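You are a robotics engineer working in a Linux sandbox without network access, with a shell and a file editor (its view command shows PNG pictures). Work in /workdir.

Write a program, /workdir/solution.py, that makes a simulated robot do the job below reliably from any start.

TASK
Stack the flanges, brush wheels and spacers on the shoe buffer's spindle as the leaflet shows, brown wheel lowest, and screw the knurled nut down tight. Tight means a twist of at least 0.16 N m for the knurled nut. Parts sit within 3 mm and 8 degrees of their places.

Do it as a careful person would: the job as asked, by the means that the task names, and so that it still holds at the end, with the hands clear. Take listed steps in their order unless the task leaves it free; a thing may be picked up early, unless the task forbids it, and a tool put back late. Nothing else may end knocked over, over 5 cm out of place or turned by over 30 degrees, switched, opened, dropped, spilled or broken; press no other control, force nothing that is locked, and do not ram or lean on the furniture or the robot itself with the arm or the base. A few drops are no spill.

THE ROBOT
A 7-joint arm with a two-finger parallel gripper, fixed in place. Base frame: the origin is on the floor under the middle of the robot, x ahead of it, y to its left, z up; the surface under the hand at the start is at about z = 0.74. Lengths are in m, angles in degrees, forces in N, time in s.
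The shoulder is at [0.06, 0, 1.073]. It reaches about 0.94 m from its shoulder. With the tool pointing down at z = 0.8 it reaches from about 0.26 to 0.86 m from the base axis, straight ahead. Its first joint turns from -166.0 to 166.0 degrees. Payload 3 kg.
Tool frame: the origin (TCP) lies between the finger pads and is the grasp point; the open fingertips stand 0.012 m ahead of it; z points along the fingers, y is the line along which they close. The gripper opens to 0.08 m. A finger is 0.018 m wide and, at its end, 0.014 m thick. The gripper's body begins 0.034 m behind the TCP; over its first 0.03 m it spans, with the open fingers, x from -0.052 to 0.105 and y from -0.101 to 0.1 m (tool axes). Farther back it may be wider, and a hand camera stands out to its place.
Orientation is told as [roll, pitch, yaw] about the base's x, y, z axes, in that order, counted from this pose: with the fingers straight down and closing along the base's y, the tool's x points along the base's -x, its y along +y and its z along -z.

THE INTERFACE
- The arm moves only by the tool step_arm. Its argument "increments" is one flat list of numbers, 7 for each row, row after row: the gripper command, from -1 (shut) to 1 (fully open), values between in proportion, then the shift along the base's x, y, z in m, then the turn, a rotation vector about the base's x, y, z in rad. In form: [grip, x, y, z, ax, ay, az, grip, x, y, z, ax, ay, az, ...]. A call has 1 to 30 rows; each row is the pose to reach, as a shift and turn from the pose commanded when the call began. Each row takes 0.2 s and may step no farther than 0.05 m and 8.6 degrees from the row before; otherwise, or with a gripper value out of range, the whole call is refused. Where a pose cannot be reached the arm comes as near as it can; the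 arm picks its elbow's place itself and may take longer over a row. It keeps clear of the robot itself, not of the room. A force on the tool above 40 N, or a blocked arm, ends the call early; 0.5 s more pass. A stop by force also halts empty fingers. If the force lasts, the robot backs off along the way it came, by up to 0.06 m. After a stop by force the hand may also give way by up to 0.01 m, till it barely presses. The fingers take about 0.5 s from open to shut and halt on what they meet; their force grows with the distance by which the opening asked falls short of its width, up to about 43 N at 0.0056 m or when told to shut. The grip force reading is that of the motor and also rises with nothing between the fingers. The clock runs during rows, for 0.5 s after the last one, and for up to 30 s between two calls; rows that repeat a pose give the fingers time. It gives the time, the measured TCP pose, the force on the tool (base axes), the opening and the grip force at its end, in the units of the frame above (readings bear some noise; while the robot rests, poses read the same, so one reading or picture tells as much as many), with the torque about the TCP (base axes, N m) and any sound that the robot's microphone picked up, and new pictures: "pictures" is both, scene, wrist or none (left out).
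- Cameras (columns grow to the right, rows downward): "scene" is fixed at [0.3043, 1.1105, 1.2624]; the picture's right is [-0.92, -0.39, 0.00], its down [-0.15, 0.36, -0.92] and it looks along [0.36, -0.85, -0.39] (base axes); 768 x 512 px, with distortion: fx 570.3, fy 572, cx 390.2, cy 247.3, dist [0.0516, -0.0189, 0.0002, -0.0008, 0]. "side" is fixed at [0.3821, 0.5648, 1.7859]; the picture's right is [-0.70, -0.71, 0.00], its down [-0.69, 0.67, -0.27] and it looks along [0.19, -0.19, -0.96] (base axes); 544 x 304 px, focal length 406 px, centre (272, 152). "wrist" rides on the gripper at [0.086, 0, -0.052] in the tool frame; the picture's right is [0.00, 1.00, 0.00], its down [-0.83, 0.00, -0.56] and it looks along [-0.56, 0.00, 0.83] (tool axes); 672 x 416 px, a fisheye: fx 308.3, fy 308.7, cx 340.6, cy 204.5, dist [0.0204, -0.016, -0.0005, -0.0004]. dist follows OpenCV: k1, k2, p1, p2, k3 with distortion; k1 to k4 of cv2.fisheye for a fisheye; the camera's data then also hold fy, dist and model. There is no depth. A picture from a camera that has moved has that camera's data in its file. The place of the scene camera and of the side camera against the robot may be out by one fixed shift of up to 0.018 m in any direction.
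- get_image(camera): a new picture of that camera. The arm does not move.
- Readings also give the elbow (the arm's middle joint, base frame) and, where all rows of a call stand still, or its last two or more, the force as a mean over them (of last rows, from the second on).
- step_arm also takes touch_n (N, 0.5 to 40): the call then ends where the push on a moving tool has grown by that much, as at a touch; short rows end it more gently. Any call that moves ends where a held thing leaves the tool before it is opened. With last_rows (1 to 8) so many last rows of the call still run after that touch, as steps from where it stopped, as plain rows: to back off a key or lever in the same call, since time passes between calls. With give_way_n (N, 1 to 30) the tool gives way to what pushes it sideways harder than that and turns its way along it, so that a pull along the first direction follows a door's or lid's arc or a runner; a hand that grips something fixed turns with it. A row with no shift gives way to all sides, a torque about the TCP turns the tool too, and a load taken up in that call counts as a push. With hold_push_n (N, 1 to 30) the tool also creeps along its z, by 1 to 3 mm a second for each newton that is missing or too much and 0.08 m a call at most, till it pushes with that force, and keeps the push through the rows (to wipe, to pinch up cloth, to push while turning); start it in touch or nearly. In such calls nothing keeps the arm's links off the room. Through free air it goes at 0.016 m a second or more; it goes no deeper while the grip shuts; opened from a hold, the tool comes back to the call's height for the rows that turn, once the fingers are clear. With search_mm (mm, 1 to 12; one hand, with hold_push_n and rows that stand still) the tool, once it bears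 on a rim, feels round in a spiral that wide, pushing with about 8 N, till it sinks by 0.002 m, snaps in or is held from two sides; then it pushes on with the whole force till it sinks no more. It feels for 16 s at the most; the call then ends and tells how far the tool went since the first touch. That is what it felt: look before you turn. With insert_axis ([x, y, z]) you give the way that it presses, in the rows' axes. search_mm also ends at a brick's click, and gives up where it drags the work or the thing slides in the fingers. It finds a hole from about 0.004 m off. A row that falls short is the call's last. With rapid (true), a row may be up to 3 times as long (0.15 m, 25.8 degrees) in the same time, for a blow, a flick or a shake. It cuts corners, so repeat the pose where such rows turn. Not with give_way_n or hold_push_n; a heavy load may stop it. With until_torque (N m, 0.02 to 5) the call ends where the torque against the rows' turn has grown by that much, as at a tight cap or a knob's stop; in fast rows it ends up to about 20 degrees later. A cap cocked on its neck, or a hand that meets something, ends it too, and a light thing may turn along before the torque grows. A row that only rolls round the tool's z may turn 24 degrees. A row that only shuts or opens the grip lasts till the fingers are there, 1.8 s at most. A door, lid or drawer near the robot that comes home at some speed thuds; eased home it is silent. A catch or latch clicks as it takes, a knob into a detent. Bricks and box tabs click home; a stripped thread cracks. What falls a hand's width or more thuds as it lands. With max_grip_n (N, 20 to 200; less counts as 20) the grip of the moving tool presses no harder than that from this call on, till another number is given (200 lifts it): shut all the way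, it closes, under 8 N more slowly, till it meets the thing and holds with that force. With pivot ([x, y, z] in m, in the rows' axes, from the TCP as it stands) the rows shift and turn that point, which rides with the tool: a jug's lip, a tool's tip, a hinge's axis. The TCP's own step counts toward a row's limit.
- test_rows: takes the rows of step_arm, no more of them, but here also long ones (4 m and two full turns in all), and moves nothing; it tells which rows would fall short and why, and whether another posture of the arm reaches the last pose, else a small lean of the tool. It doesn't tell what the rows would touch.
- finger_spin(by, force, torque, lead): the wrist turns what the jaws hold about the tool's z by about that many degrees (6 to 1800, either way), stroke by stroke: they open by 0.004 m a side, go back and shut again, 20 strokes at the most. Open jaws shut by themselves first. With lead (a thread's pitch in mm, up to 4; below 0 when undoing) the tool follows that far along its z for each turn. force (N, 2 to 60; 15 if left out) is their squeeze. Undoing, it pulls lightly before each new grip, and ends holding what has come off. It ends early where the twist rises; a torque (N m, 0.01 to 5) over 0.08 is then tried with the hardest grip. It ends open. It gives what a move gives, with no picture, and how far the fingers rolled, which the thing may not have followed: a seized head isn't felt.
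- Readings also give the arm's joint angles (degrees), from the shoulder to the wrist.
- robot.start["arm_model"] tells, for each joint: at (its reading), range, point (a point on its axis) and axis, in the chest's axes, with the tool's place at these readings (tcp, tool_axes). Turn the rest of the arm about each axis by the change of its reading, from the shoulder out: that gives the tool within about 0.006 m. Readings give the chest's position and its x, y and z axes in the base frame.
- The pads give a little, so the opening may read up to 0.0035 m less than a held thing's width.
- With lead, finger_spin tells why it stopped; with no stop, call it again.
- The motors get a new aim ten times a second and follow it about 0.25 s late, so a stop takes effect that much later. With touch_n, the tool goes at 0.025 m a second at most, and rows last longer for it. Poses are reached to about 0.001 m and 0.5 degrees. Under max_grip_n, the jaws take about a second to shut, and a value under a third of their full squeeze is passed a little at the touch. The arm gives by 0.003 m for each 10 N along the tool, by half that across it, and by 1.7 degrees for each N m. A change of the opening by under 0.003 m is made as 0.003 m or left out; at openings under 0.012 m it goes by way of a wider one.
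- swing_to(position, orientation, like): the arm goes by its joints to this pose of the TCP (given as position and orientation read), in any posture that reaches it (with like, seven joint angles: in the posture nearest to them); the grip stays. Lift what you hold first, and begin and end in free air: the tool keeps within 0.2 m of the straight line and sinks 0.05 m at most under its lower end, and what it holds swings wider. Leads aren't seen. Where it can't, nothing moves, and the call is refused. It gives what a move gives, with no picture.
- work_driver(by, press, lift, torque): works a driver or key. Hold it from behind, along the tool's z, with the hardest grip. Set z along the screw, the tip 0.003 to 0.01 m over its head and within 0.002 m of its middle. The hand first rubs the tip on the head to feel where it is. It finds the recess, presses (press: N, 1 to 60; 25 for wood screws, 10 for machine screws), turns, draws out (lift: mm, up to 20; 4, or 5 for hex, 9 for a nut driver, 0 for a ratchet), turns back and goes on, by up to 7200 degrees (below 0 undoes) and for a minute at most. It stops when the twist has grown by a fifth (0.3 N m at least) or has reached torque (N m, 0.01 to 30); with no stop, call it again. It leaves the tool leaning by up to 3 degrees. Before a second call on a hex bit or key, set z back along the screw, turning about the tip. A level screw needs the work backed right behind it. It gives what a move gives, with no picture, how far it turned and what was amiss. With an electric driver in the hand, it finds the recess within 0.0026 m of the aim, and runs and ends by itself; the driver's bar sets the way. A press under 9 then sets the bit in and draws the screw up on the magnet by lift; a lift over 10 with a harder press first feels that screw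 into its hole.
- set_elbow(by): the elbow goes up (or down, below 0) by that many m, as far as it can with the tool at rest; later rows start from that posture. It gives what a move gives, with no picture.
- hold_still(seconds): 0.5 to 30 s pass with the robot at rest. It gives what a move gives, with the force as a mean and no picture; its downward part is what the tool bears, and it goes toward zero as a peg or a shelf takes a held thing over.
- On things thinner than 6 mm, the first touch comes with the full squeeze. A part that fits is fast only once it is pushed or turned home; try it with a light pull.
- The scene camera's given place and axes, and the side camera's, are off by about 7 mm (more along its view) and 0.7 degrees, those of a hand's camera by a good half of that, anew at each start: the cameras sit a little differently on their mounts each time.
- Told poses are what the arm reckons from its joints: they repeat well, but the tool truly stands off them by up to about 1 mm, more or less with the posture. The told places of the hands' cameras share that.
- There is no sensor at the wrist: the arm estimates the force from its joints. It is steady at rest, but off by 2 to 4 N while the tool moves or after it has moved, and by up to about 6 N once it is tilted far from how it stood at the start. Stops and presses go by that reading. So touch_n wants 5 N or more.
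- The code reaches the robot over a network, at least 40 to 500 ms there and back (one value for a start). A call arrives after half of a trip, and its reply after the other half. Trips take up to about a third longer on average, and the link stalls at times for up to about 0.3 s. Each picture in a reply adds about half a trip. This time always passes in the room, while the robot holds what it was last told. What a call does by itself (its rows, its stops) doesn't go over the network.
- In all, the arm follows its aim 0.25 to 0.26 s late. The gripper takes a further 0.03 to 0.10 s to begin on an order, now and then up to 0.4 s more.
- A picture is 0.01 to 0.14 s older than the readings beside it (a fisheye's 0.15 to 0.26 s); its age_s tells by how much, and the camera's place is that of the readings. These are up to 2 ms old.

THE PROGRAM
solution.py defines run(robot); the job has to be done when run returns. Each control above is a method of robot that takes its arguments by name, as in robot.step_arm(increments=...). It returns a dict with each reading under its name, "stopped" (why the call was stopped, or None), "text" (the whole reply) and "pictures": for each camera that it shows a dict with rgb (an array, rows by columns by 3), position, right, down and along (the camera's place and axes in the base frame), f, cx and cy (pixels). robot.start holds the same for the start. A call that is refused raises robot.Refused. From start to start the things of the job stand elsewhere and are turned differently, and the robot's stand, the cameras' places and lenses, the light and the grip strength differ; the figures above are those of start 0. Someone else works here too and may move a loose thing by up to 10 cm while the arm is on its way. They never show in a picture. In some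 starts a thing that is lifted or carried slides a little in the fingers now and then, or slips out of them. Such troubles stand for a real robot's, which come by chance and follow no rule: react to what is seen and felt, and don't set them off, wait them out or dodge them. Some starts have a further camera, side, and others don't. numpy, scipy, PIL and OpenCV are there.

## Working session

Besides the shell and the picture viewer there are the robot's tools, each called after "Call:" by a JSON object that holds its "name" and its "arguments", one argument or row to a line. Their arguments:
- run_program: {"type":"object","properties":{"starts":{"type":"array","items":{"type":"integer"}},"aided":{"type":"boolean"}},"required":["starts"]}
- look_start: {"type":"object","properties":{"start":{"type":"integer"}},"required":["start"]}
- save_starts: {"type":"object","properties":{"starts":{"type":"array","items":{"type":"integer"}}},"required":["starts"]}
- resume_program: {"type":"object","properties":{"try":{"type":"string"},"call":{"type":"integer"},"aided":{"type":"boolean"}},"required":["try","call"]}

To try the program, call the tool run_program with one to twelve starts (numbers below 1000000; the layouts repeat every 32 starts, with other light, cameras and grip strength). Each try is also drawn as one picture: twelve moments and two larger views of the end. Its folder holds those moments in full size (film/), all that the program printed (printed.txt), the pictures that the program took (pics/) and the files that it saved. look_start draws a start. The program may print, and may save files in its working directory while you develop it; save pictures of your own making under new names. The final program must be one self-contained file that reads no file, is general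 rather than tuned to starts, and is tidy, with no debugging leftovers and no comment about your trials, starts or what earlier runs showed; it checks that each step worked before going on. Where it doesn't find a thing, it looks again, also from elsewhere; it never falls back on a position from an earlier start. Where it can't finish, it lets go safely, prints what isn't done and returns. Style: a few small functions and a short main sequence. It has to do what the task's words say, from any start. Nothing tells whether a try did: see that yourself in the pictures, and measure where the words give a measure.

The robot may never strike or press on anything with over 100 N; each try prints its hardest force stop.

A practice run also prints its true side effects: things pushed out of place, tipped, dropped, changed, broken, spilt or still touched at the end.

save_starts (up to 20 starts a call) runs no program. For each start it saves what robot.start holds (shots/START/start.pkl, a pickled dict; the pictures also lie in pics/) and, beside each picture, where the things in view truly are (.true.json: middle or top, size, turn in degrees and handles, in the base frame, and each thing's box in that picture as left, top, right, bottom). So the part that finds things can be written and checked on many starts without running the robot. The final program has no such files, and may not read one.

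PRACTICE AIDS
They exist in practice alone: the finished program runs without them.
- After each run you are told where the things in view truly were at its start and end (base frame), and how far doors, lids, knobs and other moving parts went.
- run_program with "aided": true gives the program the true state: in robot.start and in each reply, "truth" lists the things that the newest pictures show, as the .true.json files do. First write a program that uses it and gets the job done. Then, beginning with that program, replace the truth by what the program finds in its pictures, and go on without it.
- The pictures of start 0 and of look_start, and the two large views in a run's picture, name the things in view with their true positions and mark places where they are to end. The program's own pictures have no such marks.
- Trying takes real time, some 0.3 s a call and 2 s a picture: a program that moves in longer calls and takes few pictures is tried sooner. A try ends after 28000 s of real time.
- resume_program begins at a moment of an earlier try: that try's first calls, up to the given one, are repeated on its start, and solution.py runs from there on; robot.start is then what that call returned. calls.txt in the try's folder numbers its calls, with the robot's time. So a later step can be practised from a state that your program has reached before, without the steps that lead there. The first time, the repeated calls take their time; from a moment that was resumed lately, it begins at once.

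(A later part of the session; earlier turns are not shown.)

View /workdir/runs/025_start78/film.png

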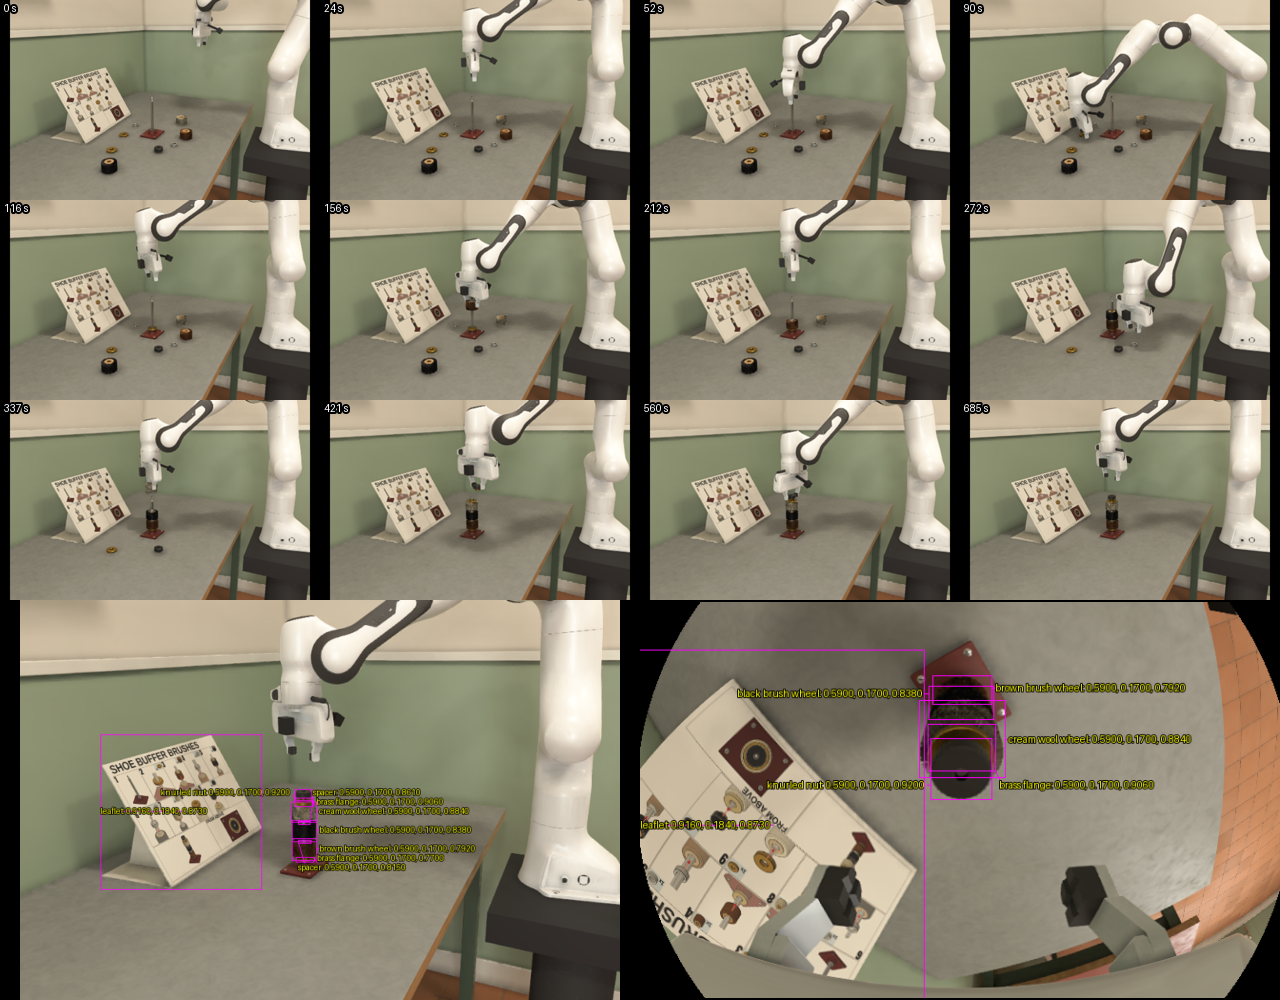

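```bash
cd /workdir && cat build.sh && cat src/a_head.py && cat dev/mkres.py && ls dev && ls runs/025_start78/film runs/025_start78/pics | head -80; for s in 69 70 71 72 73 74 75 76 77 78 79 80; do echo -n "$s: "; awk '{d=$2-p; p=$2; if($4=="finger_spin") printf "%.1f ", d} END{print ""}' runs/025_start$s/calls.txt; done
```

```text
#!/bin/bash
cd /workdir
if [ "$1" = final ]; then cat src/a_head.py src/b_cam.py src/c_parts.py src/d_plan.py src/e_arm.py src/f_job.py | grep -v '#DBG' | python3 -c "import sys,re; sys.stdout.write(re.sub(r'\n{4,}', '\n\n\n', sys.stdin.read()))" > solution.py
else cat src/a_head.py dev/dbg.py src/b_cam.py src/c_parts.py src/d_plan.py src/e_arm.py src/f_job.py $1 > solution.py; fi
python3 -m py_compile solution.py && wc -l solution.py
"""Stack the shoe buffer's spindle as the leaflet shows and tighten the knurled nut.

The hand camera is calibrated on the spindle's foot plate and finds the parts by their round edges.
Each part is checked on the table, in the fingers and on its seat; if a check fails, the arm looks again.
"""
from collections import namedtuple
from contextlib import suppress
from copy import copy
from itertools import combinations, product

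import cv2
import numpy as np
from scipy.optimize import least_squares
from scipy.spatial.transform import Rotation


class Kind:
    """A sort of part. drums: its cylinders as (radius, from, to), the widest last; tips: the height
    of the fingertips over its foot when they grip it; face, bristles: tones against the table's."""

    def __init__(self, name, drums, bore, tips, face, bristles=None):
        self.name, self.drums, self.bore, self.tips = name, drums, bore, tips
        self.face, self.bristles = face, bristles
        self.rim, _, self.height = max(drums, key=lambda drum: drum[2])
        self.radius, low, high = drums[-1]
        self.waist, self.thickness = (low + high) / 2, high - low

    def half_height(self, axis):
        return self.radius * np.hypot(axis[0], axis[1]) + self.thickness / 2 * abs(axis[2])


WHEEL = [(0.0168, 0, 0.036), (0.028, 0.002, 0.034)], 0.0076, 0.019, (0.0, 0.2, 0.29)
FLANGE = Kind("brass flange", [(0.022, 0, 0.008)], 0.0083, 0.0018, (0.0, 0.22, 0.62))
SPACER = Kind("spacer", [(0.014, 0, 0.01)], 0.0083, 0.0022, (0.3, 0.0, 0.0))
BROWN = Kind("brown brush wheel", *WHEEL, (-0.7, 0.34, 0.37))
BLACK = Kind("black brush wheel", *WHEEL, (-1.15, 0.04, 0.02))
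CREAM = Kind("cream wool wheel", *WHEEL, (-0.05, 0.07, 0.11))
NUT = Kind("knurled nut", [(0.0105, 0, 0.006), (0.018, 0.006, 0.019)], 0.004, 0.007, (-0.8, 0.03, 0.01))
WHEELS = (BROWN, BLACK, CREAM)
STACK = (FLANGE, BROWN, SPACER, BLACK, SPACER, CREAM, FLANGE)

TABLE = 0.74
PLATE, PLATE_TOP = (0.080, 0.100), 0.008
SCREWS = np.array([[i * 0.03, j * 0.04] for i in (-1, 1) for j in (-1, 1)])
COLLAR, HEX_TOP, TIP = 0.026, 0.162, 0.186   # heights on the spindle, over the table
FINGERTIP, PALM = 0.012, 0.034    # ahead of and behind the TCP
TRAVEL = 0.28                     # height of the TCP over the table at which all is clear
FAINT = 10.0                      # grey levels a pixel at which an edge in good light counts by half
PLAIN = 0.24                      # score from which a part's face counts as seen
TIGHT, PITCH = 0.16, 1.25         # the nut's twist in N m and its thread in mm
STROKE = 150                      # degrees that the last joint can turn the nut without the elbow's help
PATIENCE = 12                     # fresh looks at the table for one part before giving up
SIDES = (-65, 15, 95, 175)        # yaws, counted from a thing's bearing, to see it all round
UP = np.array([0.0, 0.0, 1.0])
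TOOL_DOWN = np.diag([-1.0, 1.0, -1.0])


class Part(namedtuple("Part", "kind foot axis", defaults=[None])):
    """A loose part; it has an axis unless it stands upright on the table."""

    @property
    def stands(self):
        return self.axis is None

    @property
    def up(self):
        return UP if self.stands else self.axis

    @property
    def middle(self):
        return self.foot + self.up * self.kind.waist


class Trouble(Exception):
    """A step did not work."""


def need(condition, otherwise):
    if not condition:
        raise Trouble(otherwise)


# ---------------------------------------------------------------- geometry

def unit(v):
    return v / np.linalg.norm(v, axis=-1, keepdims=True)


def wrap(angle, period=360.0):
    return (angle + period / 2) % period - period / 2


def about_z(degrees):
    return Rotation.from_euler("z", degrees, degrees=True).as_matrix()


def tool_axes(yaw, tilt=0.0):
    """Fingers down and closing level; a positive tilt points them away from the camera."""
    return Rotation.from_euler("yz", [-tilt, yaw], degrees=True).as_matrix() @ TOOL_DOWN


def read_pose(reply):
    turn = Rotation.from_euler("xyz", reply["orientation"], degrees=True).as_matrix()
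    return np.array(reply["position"], float), turn @ TOOL_DOWN


def at(xy, z):
    return np.array([xy[0], xy[1], z])


def block(x, y, z, step):
    spans = [np.linspace(a, b, int(np.ceil((b - a) / step)) + 1) for a, b in (x, y, z)]
    return np.stack(np.meshgrid(*spans), -1).reshape(-1, 3)
import sys,pickle; sys.path.insert(0,'/workdir/dev')
from lib import *
run,n=sys.argv[1],int(sys.argv[2])
b=pickle.load(open('/workdir/runs/%s/v%03d.pkl'%(run,n),'rb'))['bench']
spots=[t['centre'][:2] for t in truth(int(run.split('start')[1]))]
open('/workdir/dev/x_res.py','w').write('''
def survey(arm):
    arm.jaws(0.08)
    bench = Bench(np.array(%r), np.array(%r)); bench.leaflet = (np.array(%r), %r, %r); _LOG['bench'] = bench
    bench.todo, bench.seat = [NUT], COLLAR + sum(k.height for k in STACK)
    bench.table_spots = [at(p, TABLE) for p in %r]
    global PATIENCE; PATIENCE = 12
    return bench
'''%(b['mount'].tolist(),b['plate'].tolist(),b['leaflet'][0].tolist(),float(b['leaflet'][1]),float(b['leaflet'][2]),spots))
a.png
an1.py
an2.py
an3.py
b.png
ba0.py
base.py
c.png
c1.png
c2.png
chk.py
crop.py
dbg.py
e1.py
e2.py
e3.py
e4.py
ed.py
fall.py
kin.py
lg.sh
lib.py
m_scene0.png
m_scene1.png
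m_wrist0.png
m_wrist1.png
mkres.py
mont.py
o0.txt
o1.txt
obs.pkl
obs2.pkl
ov.py
pad.png
sp.py
t.png
t1.py
t10.py
t11.py
t12.py
t13.py
t2.py
t20.py
t21.py
t22.py
t23.py
t24.py
t25.py
t26.py
t27.py
t3.py
t4.py
t5.py
t6.py
t7.py
t8.py
t9.py
tile.py
x_drag.py
x_drop.py
x_flip.py
x_res.py
x_swing.py
runs/025_start78/film:
00_0s.png
01_24s.png
02_52s.png
03_90s.png
04_116s.png
05_156s.png
06_212s.png
07_272s.png
08_337s.png
09_421s.png
10_560s.png
11_685s.png

runs/025_start78/pics:
000_scene.json
000_scene.png
000_side.json
000_side.png
000_wrist.json
000_wrist.png
002_wrist.json
002_wrist.png
004_wrist.json
004_wrist.png
007_wrist.json
007_wrist.png
009_wrist.json
009_wrist.png
012_wrist.json
012_wrist.png
015_wrist.json
015_wrist.png
019_wrist.json
019_wrist.png
022_wrist.json
022_wrist.png
026_wrist.json
026_wrist.png
029_wrist.json
029_wrist.png
033_wrist.json
033_wrist.png
036_wrist.json
036_wrist.png
044_wrist.json
044_wrist.png
048_wrist.json
048_wrist.png
050_wrist.json
050_wrist.png
057_wrist.json
057_wrist.png
063_wrist.json
063_wrist.png
071_wrist.json
071_wrist.png
074_wrist.json
074_wrist.png
077_wrist.json
077_wrist.png
083_wrist.json
083_wrist.png
089_wrist.json
089_wrist.png
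097_wrist.json
097_wrist.png
100_wrist.json
100_wrist.png
102_wrist.json
102_wrist.png
108_wrist.json
108_wrist.png
115_wrist.json
115_wrist.png
122_wrist.json
122_wrist.png
126_wrist.json
126_wrist.png
128_wrist.json
69: 8.2 8.2 8.5 8.5 8.2 8.2 8.2 8.2 8.7 8.2 8.5 8.3 8.2 8.2 8.2 12.4 
70: 8.1 8.1 8.5 8.0 8.3 8.2 8.4 8.1 8.0 8.1 8.4 8.1 8.1 8.0 15.0 
71: 8.1 8.1 8.2 8.1 8.1 8.1 8.1 8.1 8.3 8.0 8.1 8.1 8.1 8.1 22.3 
72: 7.8 8.0 7.5 7.9 7.5 7.8 7.9 7.8 7.5 8.1 7.9 7.8 7.8 7.9 8.4 11.3 
73: 8.3 8.3 8.5 8.2 8.2 8.2 8.3 8.3 8.3 8.5 8.2 8.3 8.2 8.3 15.7 
74: 8.5 8.2 8.2 8.5 8.3 8.2 8.3 8.2 8.3 8.2 8.2 8.2 8.2 8.5 14.9 
75: 8.4 8.3 8.1 8.1 8.1 8.0 8.1 8.1 8.1 8.1 8.1 8.0 8.0 8.1 9.8 12.4 
76: 8.6 8.6 8.6 8.6 8.6 8.7 8.6 8.6 8.6 8.7 8.6 8.7 8.9 8.7 16.4 
77: 8.4 8.2 8.4 8.5 8.5 8.8 8.1 8.2 8.3 8.4 8.1 8.1 8.6 8.1 15.2 
78: 8.2 7.7 7.8 8.1 7.7 7.7 8.1 8.0 7.7 8.4 8.1 8.0 7.8 8.1 15.5 
79: 8.1 8.3 8.4 8.4 8.3 8.6 8.4 8.4 8.4 8.4 8.6 8.3 8.3 8.4 15.0 
80: 8.2 8.2 8.1 7.8 8.1 8.3 8.5 7.9 8.2 8.2 7.9 8.1 7.8 8.2 10.0 11.5 
```

```bash
cd /workdir && cp -r src src_v5 && ./build.sh && cat dev/dbg.py
```

```text
1109 solution.py

import pickle, sys, time
_LOG = dict(n=0, truth={}, arm=None)
_F = open('log.txt', 'w')
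def LOG(*a):
    print(*a, file=_F, flush=True)
def SAY(*a):
    LOG('**', *a); print(*a)
def _names(depth):
    f = sys._getframe(depth); names = []
    while f and f.f_code.co_name != 'run':
        if f.f_code.co_name not in ('note', 'rows', '<module>', '__init__'): names.append(f.f_code.co_name)
        f = f.f_back
    return names
def DBG(a):
    r = a.reply; _LOG['arm'] = a
    if r.get('truth'): _LOG['truth'] = r['truth']
    extra = [l for l in r['text'].split('\n') if l.split(':')[0] not in ('clock','position','orientation','ft_force','ft_torque','gripper_width','grasp_force','joint angles','elbow','chest position','chest axes','mean force',"joints allow a turn about the tool's z of")]
    LOG('  #%d %.0f %s p=%s y=%.1f t=%.1f F=%s Tz=%s w=%.4f g=%.0f q=%s %s' % (_LOG.get('calls', 0), r['clock'], '<'.join(_names(2)[:3]), r['position'], a.yaw, a.tilt, r['ft_force'], r['ft_torque'][2], a.width, r['grasp_force'], [round(v) for v in r['joint angles']], ' | '.join(extra)[:400]))
    _LOG['calls'] = _LOG.get('calls', 0) + 1
def DBGPIC(a, r):
    p = r['pictures']['wrist']
    if r.get('truth'): _LOG['truth'] = r['truth']
    d = dict(p); d['rgb'] = cv2.imencode('.png', np.ascontiguousarray(p['rgb']))[1].tobytes()
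    n = _LOG['n']; _LOG['n'] += 1; b = _LOG.get('bench')
    pickle.dump(dict(picture=d, reply={k: v for k, v in a.reply.items() if k != 'pictures'}, truth=r.get('truth'), where=_names(2), tag=_LOG.get('tag'),
        bench=None if b is None else dict(plate=b.plate, mount=b.mount, leaflet=b.leaflet, seat=b.seat, loose=[(k.name, f, a) for k, f, a in b.loose], todo=[k.name for k in b.todo])), open('v%03d.pkl' % n, 'wb'))
    LOG('  #%d PIC' % _LOG.get('calls', 0), n, _names(2)[:3])
    _LOG['calls'] = _LOG.get('calls', 0) + 1
def TRUE(kind, p):
    c = [t for t in _LOG['truth'] if t['name'] == kind.name]
    if not c: return None
    t = min(c, key=lambda t: np.linalg.norm(np.array(t['centre'])[:2] - p[:2]))
    return 'true c=%s z=%s yaw=%s tilt=%s' % (t['centre'], t['foot_top_z'], t['yaw'], t['tilt'])
def LOGPARTS(found, cand):
    for v, (k, f, _) in found:
        LOG('   part', k.name, f.round(4), '%.2f' % v, TRUE(k, f))
    LOG('   rest', ['%s %.2f' % (k.name[:6], v) for v, k, f in sorted(cand, key=lambda c: -c[0]) if not any(f is p.foot for _, p in found)][:4])
```

Call:
{"name": "run_program", "arguments": {
  "starts": [78]
}}

```text
start 78: the program ran to its end; ended at 686 s after 238 calls; force stops 0; side effects: none; picture: runs/026_start78/film.png
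truly, at the start (base frame, m): brass flange middle [0.664, 0.391, 0.744], turned 101.0 degrees; brown brush wheel middle [0.431, 0.143, 0.758], turned 135.0 degrees; spacer middle [0.449, 0.239, 0.745], turned 46.0 degrees; black brush wheel middle [0.581, 0.52, 0.758], turned 4.0 degrees; spacer middle [0.719, 0.111, 0.745], turned 65.0 degrees; cream wool wheel middle [0.517, -0.019, 0.758], turned 75.0 degrees; brass flange middle [0.707, 0.237, 0.744], turned 55.0 degrees; knurled nut middle [0.485, 0.317, 0.749], turned 157.0 degrees
truly, at the end (base frame, m): brass flange middle [0.59, 0.17, 0.906], turned 86.0 degrees; brown brush wheel middle [0.59, 0.17, 0.792], turned 147.0 degrees; spacer middle [0.59, 0.17, 0.861], turned 32.0 degrees; black brush wheel middle [0.59, 0.17, 0.838], turned -32.0 degrees; spacer middle [0.59, 0.17, 0.815], turned 72.0 degrees; cream wool wheel middle [0.59, 0.17, 0.884], turned 91.0 degrees; brass flange middle [0.59, 0.17, 0.77], turned 41.0 degrees; knurled nut middle [0.59, 0.17, 0.92], turned 138.0 degrees; leaflet middle [0.916, 0.184, 0.873], turned -86.0 degrees
The nut stands a twist of 0.42 N m
All is stacked and tight
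```

```bash
cd /workdir && paste <(awk '{d=$2-p; p=$2; printf "%d %.1f %s\n",$1,d,$4}' runs/025_start78/calls.txt) <(awk '{d=$2-p; p=$2; printf "%d %.1f %s\n",$1,d,$4}' runs/026_start78/calls.txt) | awk '{x=$2-$5; if (x<0) x=-x; if (x>0.35 || $3!=$6) print}' | head -80; grep -n 'stopped' runs/026_start78/log.txt | cut -c1-330; tail -22 runs/026_start78/log.txt | cut -c1-420
```

```text
28 17.6 step_arm	28 16.3 step_arm
57 1.4 step_arm	57 1.8 step_arm
94 2.6 swing_to	94 3.2 swing_to
95 8.1 step_arm	95 9.0 step_arm
136 2.3 swing_to	136 1.6 swing_to
137 9.0 step_arm	137 8.2 step_arm
178 1.7 swing_to	178 2.3 swing_to
179 8.7 step_arm	179 9.4 step_arm
228 15.5 finger_spin	228 14.9 finger_spin
234 0.3 get_image	234 1.4 step_arm
235 2.2 step_arm	235 0.3 get_image
	238 1.6 step_arm
283:  #192 435 go<lower_onto<start_nut p=[0.5897, 0.1698, 0.9374] y=47.7 t=-0.1 F=[0.2, -0.1, 2.7] Tz=0.0 w=0.0346 g=22 q=[15, 12, 3, 125, -1, 44, -29] stopped in row 15: the force on the tool changed by as much as was asked; the commanded pose now lies on the row's line, as far along as the tool got
322:  #228 672 tighten<settle<work_once p=[0.5898, 0.1698, 0.9309] y=68.1 t=-0.0 F=[0.1, -0.5, 0.8] Tz=-0.06 w=0.0531 g=0 q=[4, 13, 13, 125, -4, 43, -47] fingers rolled: 63.0 | strokes: 3 | stopped: the twist at the wrist rose to the torque asked for
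  #218 591 tighten<settle<work_once p=[0.5902, 0.17, 0.9305] y=-12.1 t=-0.0 F=[-0.2, -1.2, 2.2] Tz=-0.02 w=0.0534 g=0 q=[14, 12, 4, 125, -1, 43, 31] fingers rolled: 150.0 | strokes: 2
  #219 597 go<tighten<settle p=[0.5895, 0.1699, 0.9314] y=137.9 t=0.3 F=[-0.4, 0.3, 0.9] Tz=-0.05 w=0.0506 g=0 q=[-2, 13, 20, 125, -6, 43, -116] 
  #220 605 tighten<settle<work_once p=[0.5903, 0.1702, 0.931] y=-12.3 t=0.1 F=[0.3, -0.2, 1.1] Tz=-0.16 w=0.0525 g=0 q=[14, 12, 4, 125, -1, 42, 31] fingers rolled: 150.0 | strokes: 2
  #221 612 go<tighten<settle p=[0.5892, 0.1696, 0.931] y=137.8 t=-0.2 F=[-0.3, 1.6, 1.1] Tz=-0.08 w=0.0493 g=0 q=[-2, 13, 20, 125, -7, 43, -115] 
  #222 620 tighten<settle<work_once p=[0.5902, 0.1703, 0.9308] y=-12.2 t=0.0 F=[-0.7, 0.4, 0.3] Tz=0.01 w=0.0525 g=0 q=[13, 12, 4, 125, -2, 43, 31] fingers rolled: 150.0 | strokes: 2
  #223 627 go<tighten<settle p=[0.5898, 0.1694, 0.9305] y=137.9 t=0.2 F=[0.0, -0.2, 1.1] Tz=-0.08 w=0.0493 g=0 q=[-3, 13, 21, 125, -6, 43, -116] 
  #224 635 tighten<settle<work_once p=[0.5899, 0.1704, 0.9303] y=-12.3 t=0.2 F=[0.3, -0.5, 1.4] Tz=-0.03 w=0.0525 g=0 q=[13, 12, 4, 125, -2, 42, 31] fingers rolled: 150.0 | strokes: 2
  #225 642 go<tighten<settle p=[0.5895, 0.1696, 0.9306] y=138.1 t=0.1 F=[0.9, 0.0, 0.9] Tz=-0.02 w=0.0493 g=0 q=[-3, 13, 21, 125, -7, 43, -116] 
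  #226 650 tighten<settle<work_once p=[0.5901, 0.1703, 0.9302] y=-12.0 t=-0.1 F=[0.0, -1.0, 0.0] Tz=-0.2 w=0.0525 g=0 q=[13, 12, 5, 125, -1, 43, 31] fingers rolled: 150.0 | strokes: 2
  #227 657 go<tighten<settle p=[0.5898, 0.1703, 0.9311] y=138.0 t=-0.0 F=[0.6, 0.6, 0.8] Tz=-0.08 w=0.0493 g=0 q=[-3, 13, 21, 125, -7, 43, -115] 
  #228 672 tighten<settle<work_once p=[0.5898, 0.1698, 0.9309] y=68.1 t=-0.0 F=[0.1, -0.5, 0.8] Tz=-0.06 w=0.0531 g=0 q=[4, 13, 13, 125, -4, 43, -47] fingers rolled: 63.0 | strokes: 3 | stopped: the twist at the wrist rose to the torque asked for
  #229 674 jaws<feel_twist<tighten p=[0.5898, 0.1698, 0.9309] y=68.1 t=-0.0 F=[0.1, -0.5, 0.8] Tz=-0.06 w=0.0352 g=21 q=[4, 13, 13, 125, -4, 43, -47] 
  #230 675 feel_twist<tighten<settle p=[0.5898, 0.1698, 0.9309] y=68.0 t=-0.0 F=[0.2, -0.8, 0.7] Tz=0.21 w=0.0352 g=21 q=[5, 13, 13, 125, -4, 43, -47] 
  #231 676 feel_twist<tighten<settle p=[0.5898, 0.1698, 0.9309] y=67.6 t=0.0 F=[0.2, -0.9, 1.6] Tz=0.16 w=0.0352 g=22 q=[5, 13, 13, 125, -4, 43, -47] 
  #232 678 feel_twist<tighten<settle p=[0.5899, 0.1699, 0.9309] y=67.3 t=0.0 F=[0.1, -0.4, 1.4] Tz=0.36 w=0.0352 g=22 q=[5, 13, 13, 125, -4, 43, -47] 
  #233 679 jaws<feel_twist<tighten p=[0.5899, 0.1699, 0.9309] y=66.8 t=0.0 F=[0.8, 0.2, 1.7] Tz=-0.07 w=0.0502 g=0 q=[5, 13, 13, 125, -4, 43, -46] 
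  #234 681 go<to_height<over_seat p=[0.5898, 0.17, 0.9613] y=66.8 t=0.0 F=[1.1, -0.6, -0.4] Tz=-0.19 w=0.0502 g=0 q=[4, 10, 14, 124, -3, 47, -47] 
  #235 PIC 52 ['picture', 'see_height', 'over_seat']
   height knurled nut [0.5895 0.1701 0.91  ] dz 1 score 0.65 None
  #236 683 jaws<let_go p=[0.5898, 0.17, 0.9611] y=66.8 t=0.0 F=[1.1, -0.5, -0.5] Tz=-0.2 w=0.0643 g=0 q=[4, 10, 14, 124, -3, 47, -47] 
  #237 685 go<to_height<rise p=[0.5895, 0.1704, 1.0195] y=66.8 t=0.0 F=[1.2, 0.1, -0.3] Tz=-0.06 w=0.0643 g=0 q=[4, 5, 14, 121, -1, 55, -48] 
  #238 686 jaws<let_go p=[0.5896, 0.1704, 1.0194] y=66.8 t=0.0 F=[1.1, 0.1, -0.2] Tz=-0.06 w=0.0800 g=0 q=[4, 5, 14, 121, -1, 55, -48] 
```

```bash
cd /workdir && cat > solution.py <<'EOF'
def run(robot):
    print(robot.start.get("text"))
EOF
```

```text
(no output)
```

Call:
{"name": "resume_program", "arguments": {
  "try": "025_start78",
  "call": 228
}}

```text
start 78: the program ran to its end; ended at 672 s after 0 calls; force stops 1, the hardest at 114 N; side effects: none; picture: runs/027_start78/film.png
truly, at the start (base frame, m): brass flange middle [0.664, 0.391, 0.744], turned 101.0 degrees; brown brush wheel middle [0.431, 0.143, 0.758], turned 135.0 degrees; spacer middle [0.449, 0.239, 0.745], turned 46.0 degrees; black brush wheel middle [0.581, 0.52, 0.758], turned 4.0 degrees; spacer middle [0.719, 0.111, 0.745], turned 65.0 degrees; cream wool wheel middle [0.517, -0.019, 0.758], turned 75.0 degrees; brass flange middle [0.707, 0.237, 0.744], turned 55.0 degrees; knurled nut middle [0.485, 0.317, 0.749], turned 157.0 degrees
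truly, at the end (base frame, m): brass flange middle [0.59, 0.17, 0.906], turned 85.0 degrees; brown brush wheel middle [0.59, 0.17, 0.792], turned 151.0 degrees; spacer middle [0.59, 0.17, 0.861], turned 32.0 degrees; black brush wheel middle [0.59, 0.17, 0.838], turned -31.0 degrees; spacer middle [0.59, 0.17, 0.815], turned 72.0 degrees; cream wool wheel middle [0.59, 0.17, 0.884], turned 91.0 degrees; brass flange middle [0.59, 0.17, 0.77], turned 49.0 degrees; knurled nut middle [0.59, 0.17, 0.92], turned 139.0 degrees; leaflet middle [0.916, 0.184, 0.873], turned -86.0 degrees
clock: 671.5
position: [0.5901, 0.1706, 0.9308]
orientation: [0.0, -0.1, 61.4]
ft_force: [0.0, 0.4, 0.7]
mean force: [0.02, 0.43, 0.87]
ft_torque: [0.03, -0.11, -0.02]
gripper_width: 0.0534
grasp_force: 0.0
joint angles: [5.3, 12.6, 12.7, 125.1, -3.9, 42.6, -40.9]
elbow: [0.205, 0.0318, 1.3639]
chest position: [-0.0, -0.0, 1.0731]
chest axes: [[1.0, 0.0, 0.0], [0.0, 1.0, 0.0], [0.0, 0.0, 1.0]]
stops so far: 1, the hardest at 114 N
fingers rolled: 74.0
strokes: 3
stopped: the twist at the wrist rose to the torque asked for
```

Call:
{"name": "resume_program", "arguments": {
  "try": "025_start78",
  "call": 227
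}}

```text
start 78: the program ran to its end; ended at 656 s after 0 calls; force stops 1, the hardest at 114 N; side effects: none; picture: runs/028_start78/film.png
truly, at the start (base frame, m): brass flange middle [0.664, 0.391, 0.744], turned 101.0 degrees; brown brush wheel middle [0.431, 0.143, 0.758], turned 135.0 degrees; spacer middle [0.449, 0.239, 0.745], turned 46.0 degrees; black brush wheel middle [0.581, 0.52, 0.758], turned 4.0 degrees; spacer middle [0.719, 0.111, 0.745], turned 65.0 degrees; cream wool wheel middle [0.517, -0.019, 0.758], turned 75.0 degrees; brass flange middle [0.707, 0.237, 0.744], turned 55.0 degrees; knurled nut middle [0.485, 0.317, 0.749], turned 157.0 degrees
truly, at the end (base frame, m): brass flange middle [0.59, 0.17, 0.906], turned 85.0 degrees; brown brush wheel middle [0.59, 0.17, 0.792], turned 151.0 degrees; spacer middle [0.59, 0.17, 0.861], turned 32.0 degrees; black brush wheel middle [0.59, 0.17, 0.838], turned -31.0 degrees; spacer middle [0.59, 0.17, 0.815], turned 72.0 degrees; cream wool wheel middle [0.59, 0.17, 0.884], turned 91.0 degrees; brass flange middle [0.59, 0.17, 0.77], turned 49.0 degrees; knurled nut middle [0.59, 0.17, 0.921], turned -163.0 degrees; leaflet middle [0.916, 0.184, 0.873], turned -86.0 degrees
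clock: 656.0
position: [0.5898, 0.1699, 0.9311]
orientation: [0.2, 0.2, 138.0]
ft_force: [0.7, -0.4, 0.3]
ft_torque: [0.03, 0.03, -0.02]
gripper_width: 0.0493
grasp_force: 0.1
joint angles: [-2.9, 13.1, 20.9, 125.0, -7.2, 43.0, -115.1]
elbow: [0.2082, 0.0219, 1.363]
joints allow a turn about the tool's z of: [240.0, -120.0]
chest position: [-0.0, -0.0, 1.0731]
chest axes: [[1.0, 0.0, 0.0], [0.0, 1.0, 0.0], [0.0, 0.0, 1.0]]
stops so far: 1, the hardest at 114 N
```

Call:
{"name": "resume_program", "arguments": {
  "try": "025_start78",
  "call": 199
}}

```text
start 78: the program ran to its end; ended at 449 s after 0 calls; force stops 1, the hardest at 114 N; side effects: none; picture: runs/029_start78/film.png
truly, at the start (base frame, m): brass flange middle [0.664, 0.391, 0.744], turned 101.0 degrees; brown brush wheel middle [0.431, 0.143, 0.758], turned 135.0 degrees; spacer middle [0.449, 0.239, 0.745], turned 46.0 degrees; black brush wheel middle [0.581, 0.52, 0.758], turned 4.0 degrees; spacer middle [0.719, 0.111, 0.745], turned 65.0 degrees; cream wool wheel middle [0.517, -0.019, 0.758], turned 75.0 degrees; brass flange middle [0.707, 0.237, 0.744], turned 55.0 degrees; knurled nut middle [0.485, 0.317, 0.749], turned 157.0 degrees
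truly, at the end (base frame, m): brass flange middle [0.59, 0.17, 0.906], turned 85.0 degrees; brown brush wheel middle [0.59, 0.17, 0.792], turned 151.0 degrees; spacer middle [0.59, 0.17, 0.861], turned 32.0 degrees; black brush wheel middle [0.59, 0.17, 0.838], turned -31.0 degrees; spacer middle [0.59, 0.17, 0.815], turned 72.0 degrees; cream wool wheel middle [0.59, 0.17, 0.884], turned 91.0 degrees; brass flange middle [0.59, 0.17, 0.77], turned 49.0 degrees; knurled nut middle [0.59, 0.17, 0.928], turned 138.0 degrees; leaflet middle [0.916, 0.184, 0.873], turned -86.0 degrees
clock: 449.1
position: [0.5899, 0.1706, 0.9304]
orientation: [0.3, -0.2, 138.1]
ft_force: [0.5, 0.5, 3.1]
ft_torque: [-0.05, -0.02, 0.02]
gripper_width: 0.0499
grasp_force: 0.1
joint angles: [17.9, 12.4, -0.1, 124.8, 0.1, 43.1, -120.3]
elbow: [0.2012, 0.0459, 1.364]
joints allow a turn about the tool's z of: [270.0, -90.0]
chest position: [-0.0, -0.0, 1.0731]
chest axes: [[1.0, 0.0, 0.0], [0.0, 1.0, 0.0], [0.0, 0.0, 1.0]]
stops so far: 1, the hardest at 114 N
```

```bash
cd /workdir && grep -E '^  #' runs/026_start78/log.txt | awk '{print $1, ($2=="PIC"?"PIC":$3)}' > /tmp/n.txt; paste <(awk '{d=$2-p; p=$2; printf "%d %.1f %s\n",$1,d,$4}' runs/025_start78/calls.txt) <(awk '{d=$2-p; p=$2; printf "%.1f\n",d}' runs/026_start78/calls.txt) <(tail -n +2 /tmp/n.txt) | awk '$1<200 {x=$2-$4; if (x<0) x=-x; if (x>0.15) print}'; echo; sed -n 255,292p runs/026_start78/log.txt | cut -c1-260
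```

```text
5 2.0 swing_to	1.8	#5 swing<travel<front_view
28 17.6 step_arm	16.3	#28 jaws<pick<work_once
57 1.4 step_arm	1.8	#57 jaws<pick<work_once
86 4.4 step_arm	4.7	#86 go<lower_onto<thread_on
94 2.6 swing_to	3.2	#94 swing<travel<pick
95 8.1 step_arm	9.0	#95 go<pick<work_once
131 2.0 step_arm	1.8	#131 go<to_height<over_seat
136 2.3 swing_to	1.6	#136 swing<travel<pick
137 9.0 step_arm	8.2	#137 go<pick<work_once
178 1.7 swing_to	2.3	#178 swing<travel<pick
179 8.7 step_arm	9.4	#179 go<pick<work_once
187 4.0 step_arm	4.2	#187 go<travel<lower_onto
193 1.8 step_arm	1.6	#193 jaws<work_once

  #173 392 go<to_height<over_seat p=[0.5898, 0.1697, 0.9608] y=47.7 t=-0.1 F=[1.3, 0.3, 0.1] Tz=0.06 w=0.0800 g=0 q=[18, 9, 0, 124, 0, 47, -30] 
  #174 PIC 46 ['picture', 'see_height', 'over_seat']
   height brass flange [0.5895 0.1701 0.902 ] dz -1 score 0.84 None
  #175 395 go<to_height<rise p=[0.5892, 0.1694, 1.0204] y=47.7 t=-0.1 F=[0.4, 1.2, -1.0] Tz=-0.02 w=0.0800 g=0 q=[18, 4, 0, 121, 0, 55, -30] 
  #176 396 jaws<let_go p=[0.5892, 0.1694, 1.0202] y=47.7 t=-0.1 F=[0.4, 1.2, -0.9] Tz=-0.03 w=0.0800 g=0 q=[18, 4, 0, 121, 0, 55, -30] 
** pick knurled nut [0.484 0.318 0.74 ] [67.  0.  0.] 0.086
  #177 398 jaws<pick<work_once p=[0.5892, 0.1694, 1.0202] y=47.7 t=-0.1 F=[0.4, 1.2, -1.0] Tz=-0.03 w=0.0499 g=0 q=[18, 4, 0, 121, 0, 55, -30] 
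   want [0.4845 0.3176 1.02  ] 67 0 [ 37.   0.   0. 126.  -0.  54. -30.]
  #178 400 swing<travel<pick p=[0.4852, 0.317, 1.0204] y=66.7 t=0.1 F=[0.7, -0.4, 0.9] Tz=-0.1 w=0.0499 g=0 q=[27, 0, 10, 126, 0, 54, -30] 
  #179 410 go<pick<work_once p=[0.4843, 0.3181, 0.8285] y=66.7 t=0.1 F=[-0.2, 0.3, 2.6] Tz=0.05 w=0.0499 g=0 q=[28, 22, 8, 131, -6, 28, -25] 
  #180 PIC 47 ['picture', 'see_face', 'pick']
   face [0.4845 0.3168 0.759 ] [ 0.     -0.0007  0.019 ] 0.68 True None
  #181 412 go<pick<work_once p=[0.4844, 0.3167, 0.8141] y=67.2 t=-0.0 F=[0.0, 0.0, 2.6] Tz=-0.05 w=0.0499 g=0 q=[28, 23, 8, 131, -7, 26, -25] 
  #182 415 go<pick<work_once p=[0.484, 0.3171, 0.7587] y=66.6 t=-0.0 F=[1.2, 0.5, 2.9] Tz=0.06 w=0.0499 g=0 q=[30, 32, 6, 129, -9, 20, -23] 
  #183 PIC 48 ['picture', 'see_face', 'pick']
   face [0.485  0.3166 0.759 ] [ 0.0005 -0.0002  0.019 ] 0.64 True None
  #184 417 jaws<pick<work_once p=[0.484, 0.3171, 0.7587] y=66.7 t=-0.0 F=[1.2, 0.4, 2.9] Tz=0.06 w=0.0346 g=22 q=[30, 32, 6, 129, -9, 20, -23] 
  #185 PIC 49 ['picture', 'see_face', 'pick']
   face [0.484  0.3171 0.759 ] [-0.0005  0.0002  0.019 ] 0.58 True None
   held [ 0.  -0.  18.7]
  #186 422 go<to_height<rise p=[0.4844, 0.3164, 1.0204] y=66.6 t=-0.0 F=[-0.8, -0.1, -0.8] Tz=-0.05 w=0.0346 g=22 q=[25, 0, 12, 126, 0, 54, -30] 
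  #187 426 go<travel<lower_onto p=[0.5895, 0.1702, 1.0197] y=47.7 t=-0.4 F=[-0.9, 0.4, 1.3] Tz=-0.09 w=0.0346 g=22 q=[15, 5, 3, 120, 0, 55, -30] 
   want [0.5895 0.1701 1.02  ] 48 0 [ 18.   5.   0. 121.  -0.  55. -30.]
  #188 427 swing<travel<lower_onto p=[0.5892, 0.1705, 1.0205] y=47.7 t=-0.0 F=[0.1, 0.1, 0.5] Tz=-0.05 w=0.0346 g=22 q=[15, 4, 3, 121, 0, 55, -30] 
  #189 429 go<lower_onto<start_nut p=[0.5897, 0.1699, 0.9664] y=47.7 t=-0.0 F=[0.8, 0.0, 0.5] Tz=-0.03 w=0.0346 g=22 q=[15, 9, 3, 124, 0, 48, -30] 
  #190 PIC 50 ['picture', 'see_height', 'lower_onto']
   height knurled nut [0.5896 0.17   0.9477] dz -0 score 0.55 None
  #191 431 go<lower_onto<start_nut p=[0.59, 0.17, 0.9505] y=48.2 t=-0.2 F=[0.2, -0.4, 1.2] Tz=0.07 w=0.0346 g=22 q=[15, 10, 3, 124, -1, 45, -30] 
  #192 435 go<lower_onto<start_nut p=[0.5897, 0.1698, 0.9374] y=47.7 t=-0.1 F=[0.2, -0.1, 2.7] Tz=0.0 w=0.0346 g=22 q=[15, 12, 3, 125, -1, 44, -29] stopped in row 15: the force on the tool changed by as much as was asked; the commanded pose now lies on the row
   nut foot [0.5897 0.1697 0.9187]
  #193 436 jaws<work_once p=[0.5898, 0.1698, 0.9374] y=47.7 t=-0.1 F=[0.1, -0.2, 2.4] Tz=-0.01 w=0.0800 g=0 q=[15, 12, 3, 125, -1, 44, -29] 
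  #194 438 go<to_height<over_seat p=[0.5895, 0.1701, 0.961] y=47.7 t=0.1 F=[1.9, -1.1, -0.7] Tz=-0.15 w=0.0800 g=0 q=[15, 9, 3, 124, 0, 47, -30] 
  #195 PIC 51 ['picture', 'see_height', 'over_seat']
   height knurled nut [0.5895 0.1701 0.91  ] dz 8 score 0.68 None
  #196 440 jaws<tighten<settle p=[0.5895, 0.1701, 0.9609] y=47.7 t=0.1 F=[1.9, -1.2, -0.7] Tz=-0.15 w=0.0499 g=0 q=[15, 9, 3, 124, 0, 47, -30] 
  #197 442 go<to_height<rise p=[0.5889, 0.1701, 1.0204] y=47.7 t=0.3 F=[0.4, 0.2, -0.1] Tz=-0.12 w=0.0499 g=0 q=[15, 4, 3, 121, 0, 54, -30] 
   want [0.5895 0.1701 1.02  ] 138 0.0 [  18.    5.    0.  121.   -0.   55. -120.]
  #198 445 swing<travel<tighten p=[0.5894, 0.1704, 1.0204] y=137.8 t=-0.1 F=[-0.5, -0.7, 1.2] Tz=-0.09 w=0.0499 g=0 q=[11, 4, 7, 121, -1, 55, -119] 
```

Call:
{"name": "resume_program", "arguments": {
  "try": "025_start78",
  "call": 177
}}

```text
start 78: the program ran to its end; ended at 399 s after 0 calls; force stops 1, the hardest at 114 N; side effects: none; picture: runs/030_start78/film.png
truly, at the start (base frame, m): brass flange middle [0.664, 0.391, 0.744], turned 101.0 degrees; brown brush wheel middle [0.431, 0.143, 0.758], turned 135.0 degrees; spacer middle [0.449, 0.239, 0.745], turned 46.0 degrees; black brush wheel middle [0.581, 0.52, 0.758], turned 4.0 degrees; spacer middle [0.719, 0.111, 0.745], turned 65.0 degrees; cream wool wheel middle [0.517, -0.019, 0.758], turned 75.0 degrees; brass flange middle [0.707, 0.237, 0.744], turned 55.0 degrees; knurled nut middle [0.485, 0.317, 0.749], turned 157.0 degrees
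truly, at the end (base frame, m): brass flange middle [0.59, 0.17, 0.906], turned 85.0 degrees; brown brush wheel middle [0.59, 0.17, 0.792], turned 151.0 degrees; spacer middle [0.59, 0.17, 0.861], turned 32.0 degrees; black brush wheel middle [0.59, 0.17, 0.838], turned -31.0 degrees; spacer middle [0.59, 0.17, 0.815], turned 72.0 degrees; cream wool wheel middle [0.59, 0.17, 0.884], turned 91.0 degrees; brass flange middle [0.59, 0.17, 0.77], turned 49.0 degrees; knurled nut middle [0.485, 0.317, 0.749], turned 157.0 degrees; leaflet middle [0.916, 0.184, 0.873], turned -86.0 degrees
clock: 399.0
position: [0.5894, 0.1701, 1.0198]
orientation: [-0.2, 0.3, 47.5]
ft_force: [1.0, 0.0, -0.1]
mean force: [0.84, -0.29, -0.02]
ft_torque: [-0.04, -0.07, -0.11]
gripper_width: 0.0499
grasp_force: 0.0
joint angles: [17.6, 4.6, 0.3, 120.7, -0.4, 54.8, -29.4]
elbow: [0.162, 0.0328, 1.3809]
joints allow a turn about the tool's z of: [150.0, -180.0]
chest position: [-0.0, -0.0, 1.0731]
chest axes: [[1.0, 0.0, 0.0], [0.0, 1.0, 0.0], [0.0, 0.0, 1.0]]
stops so far: 1, the hardest at 114 N
```

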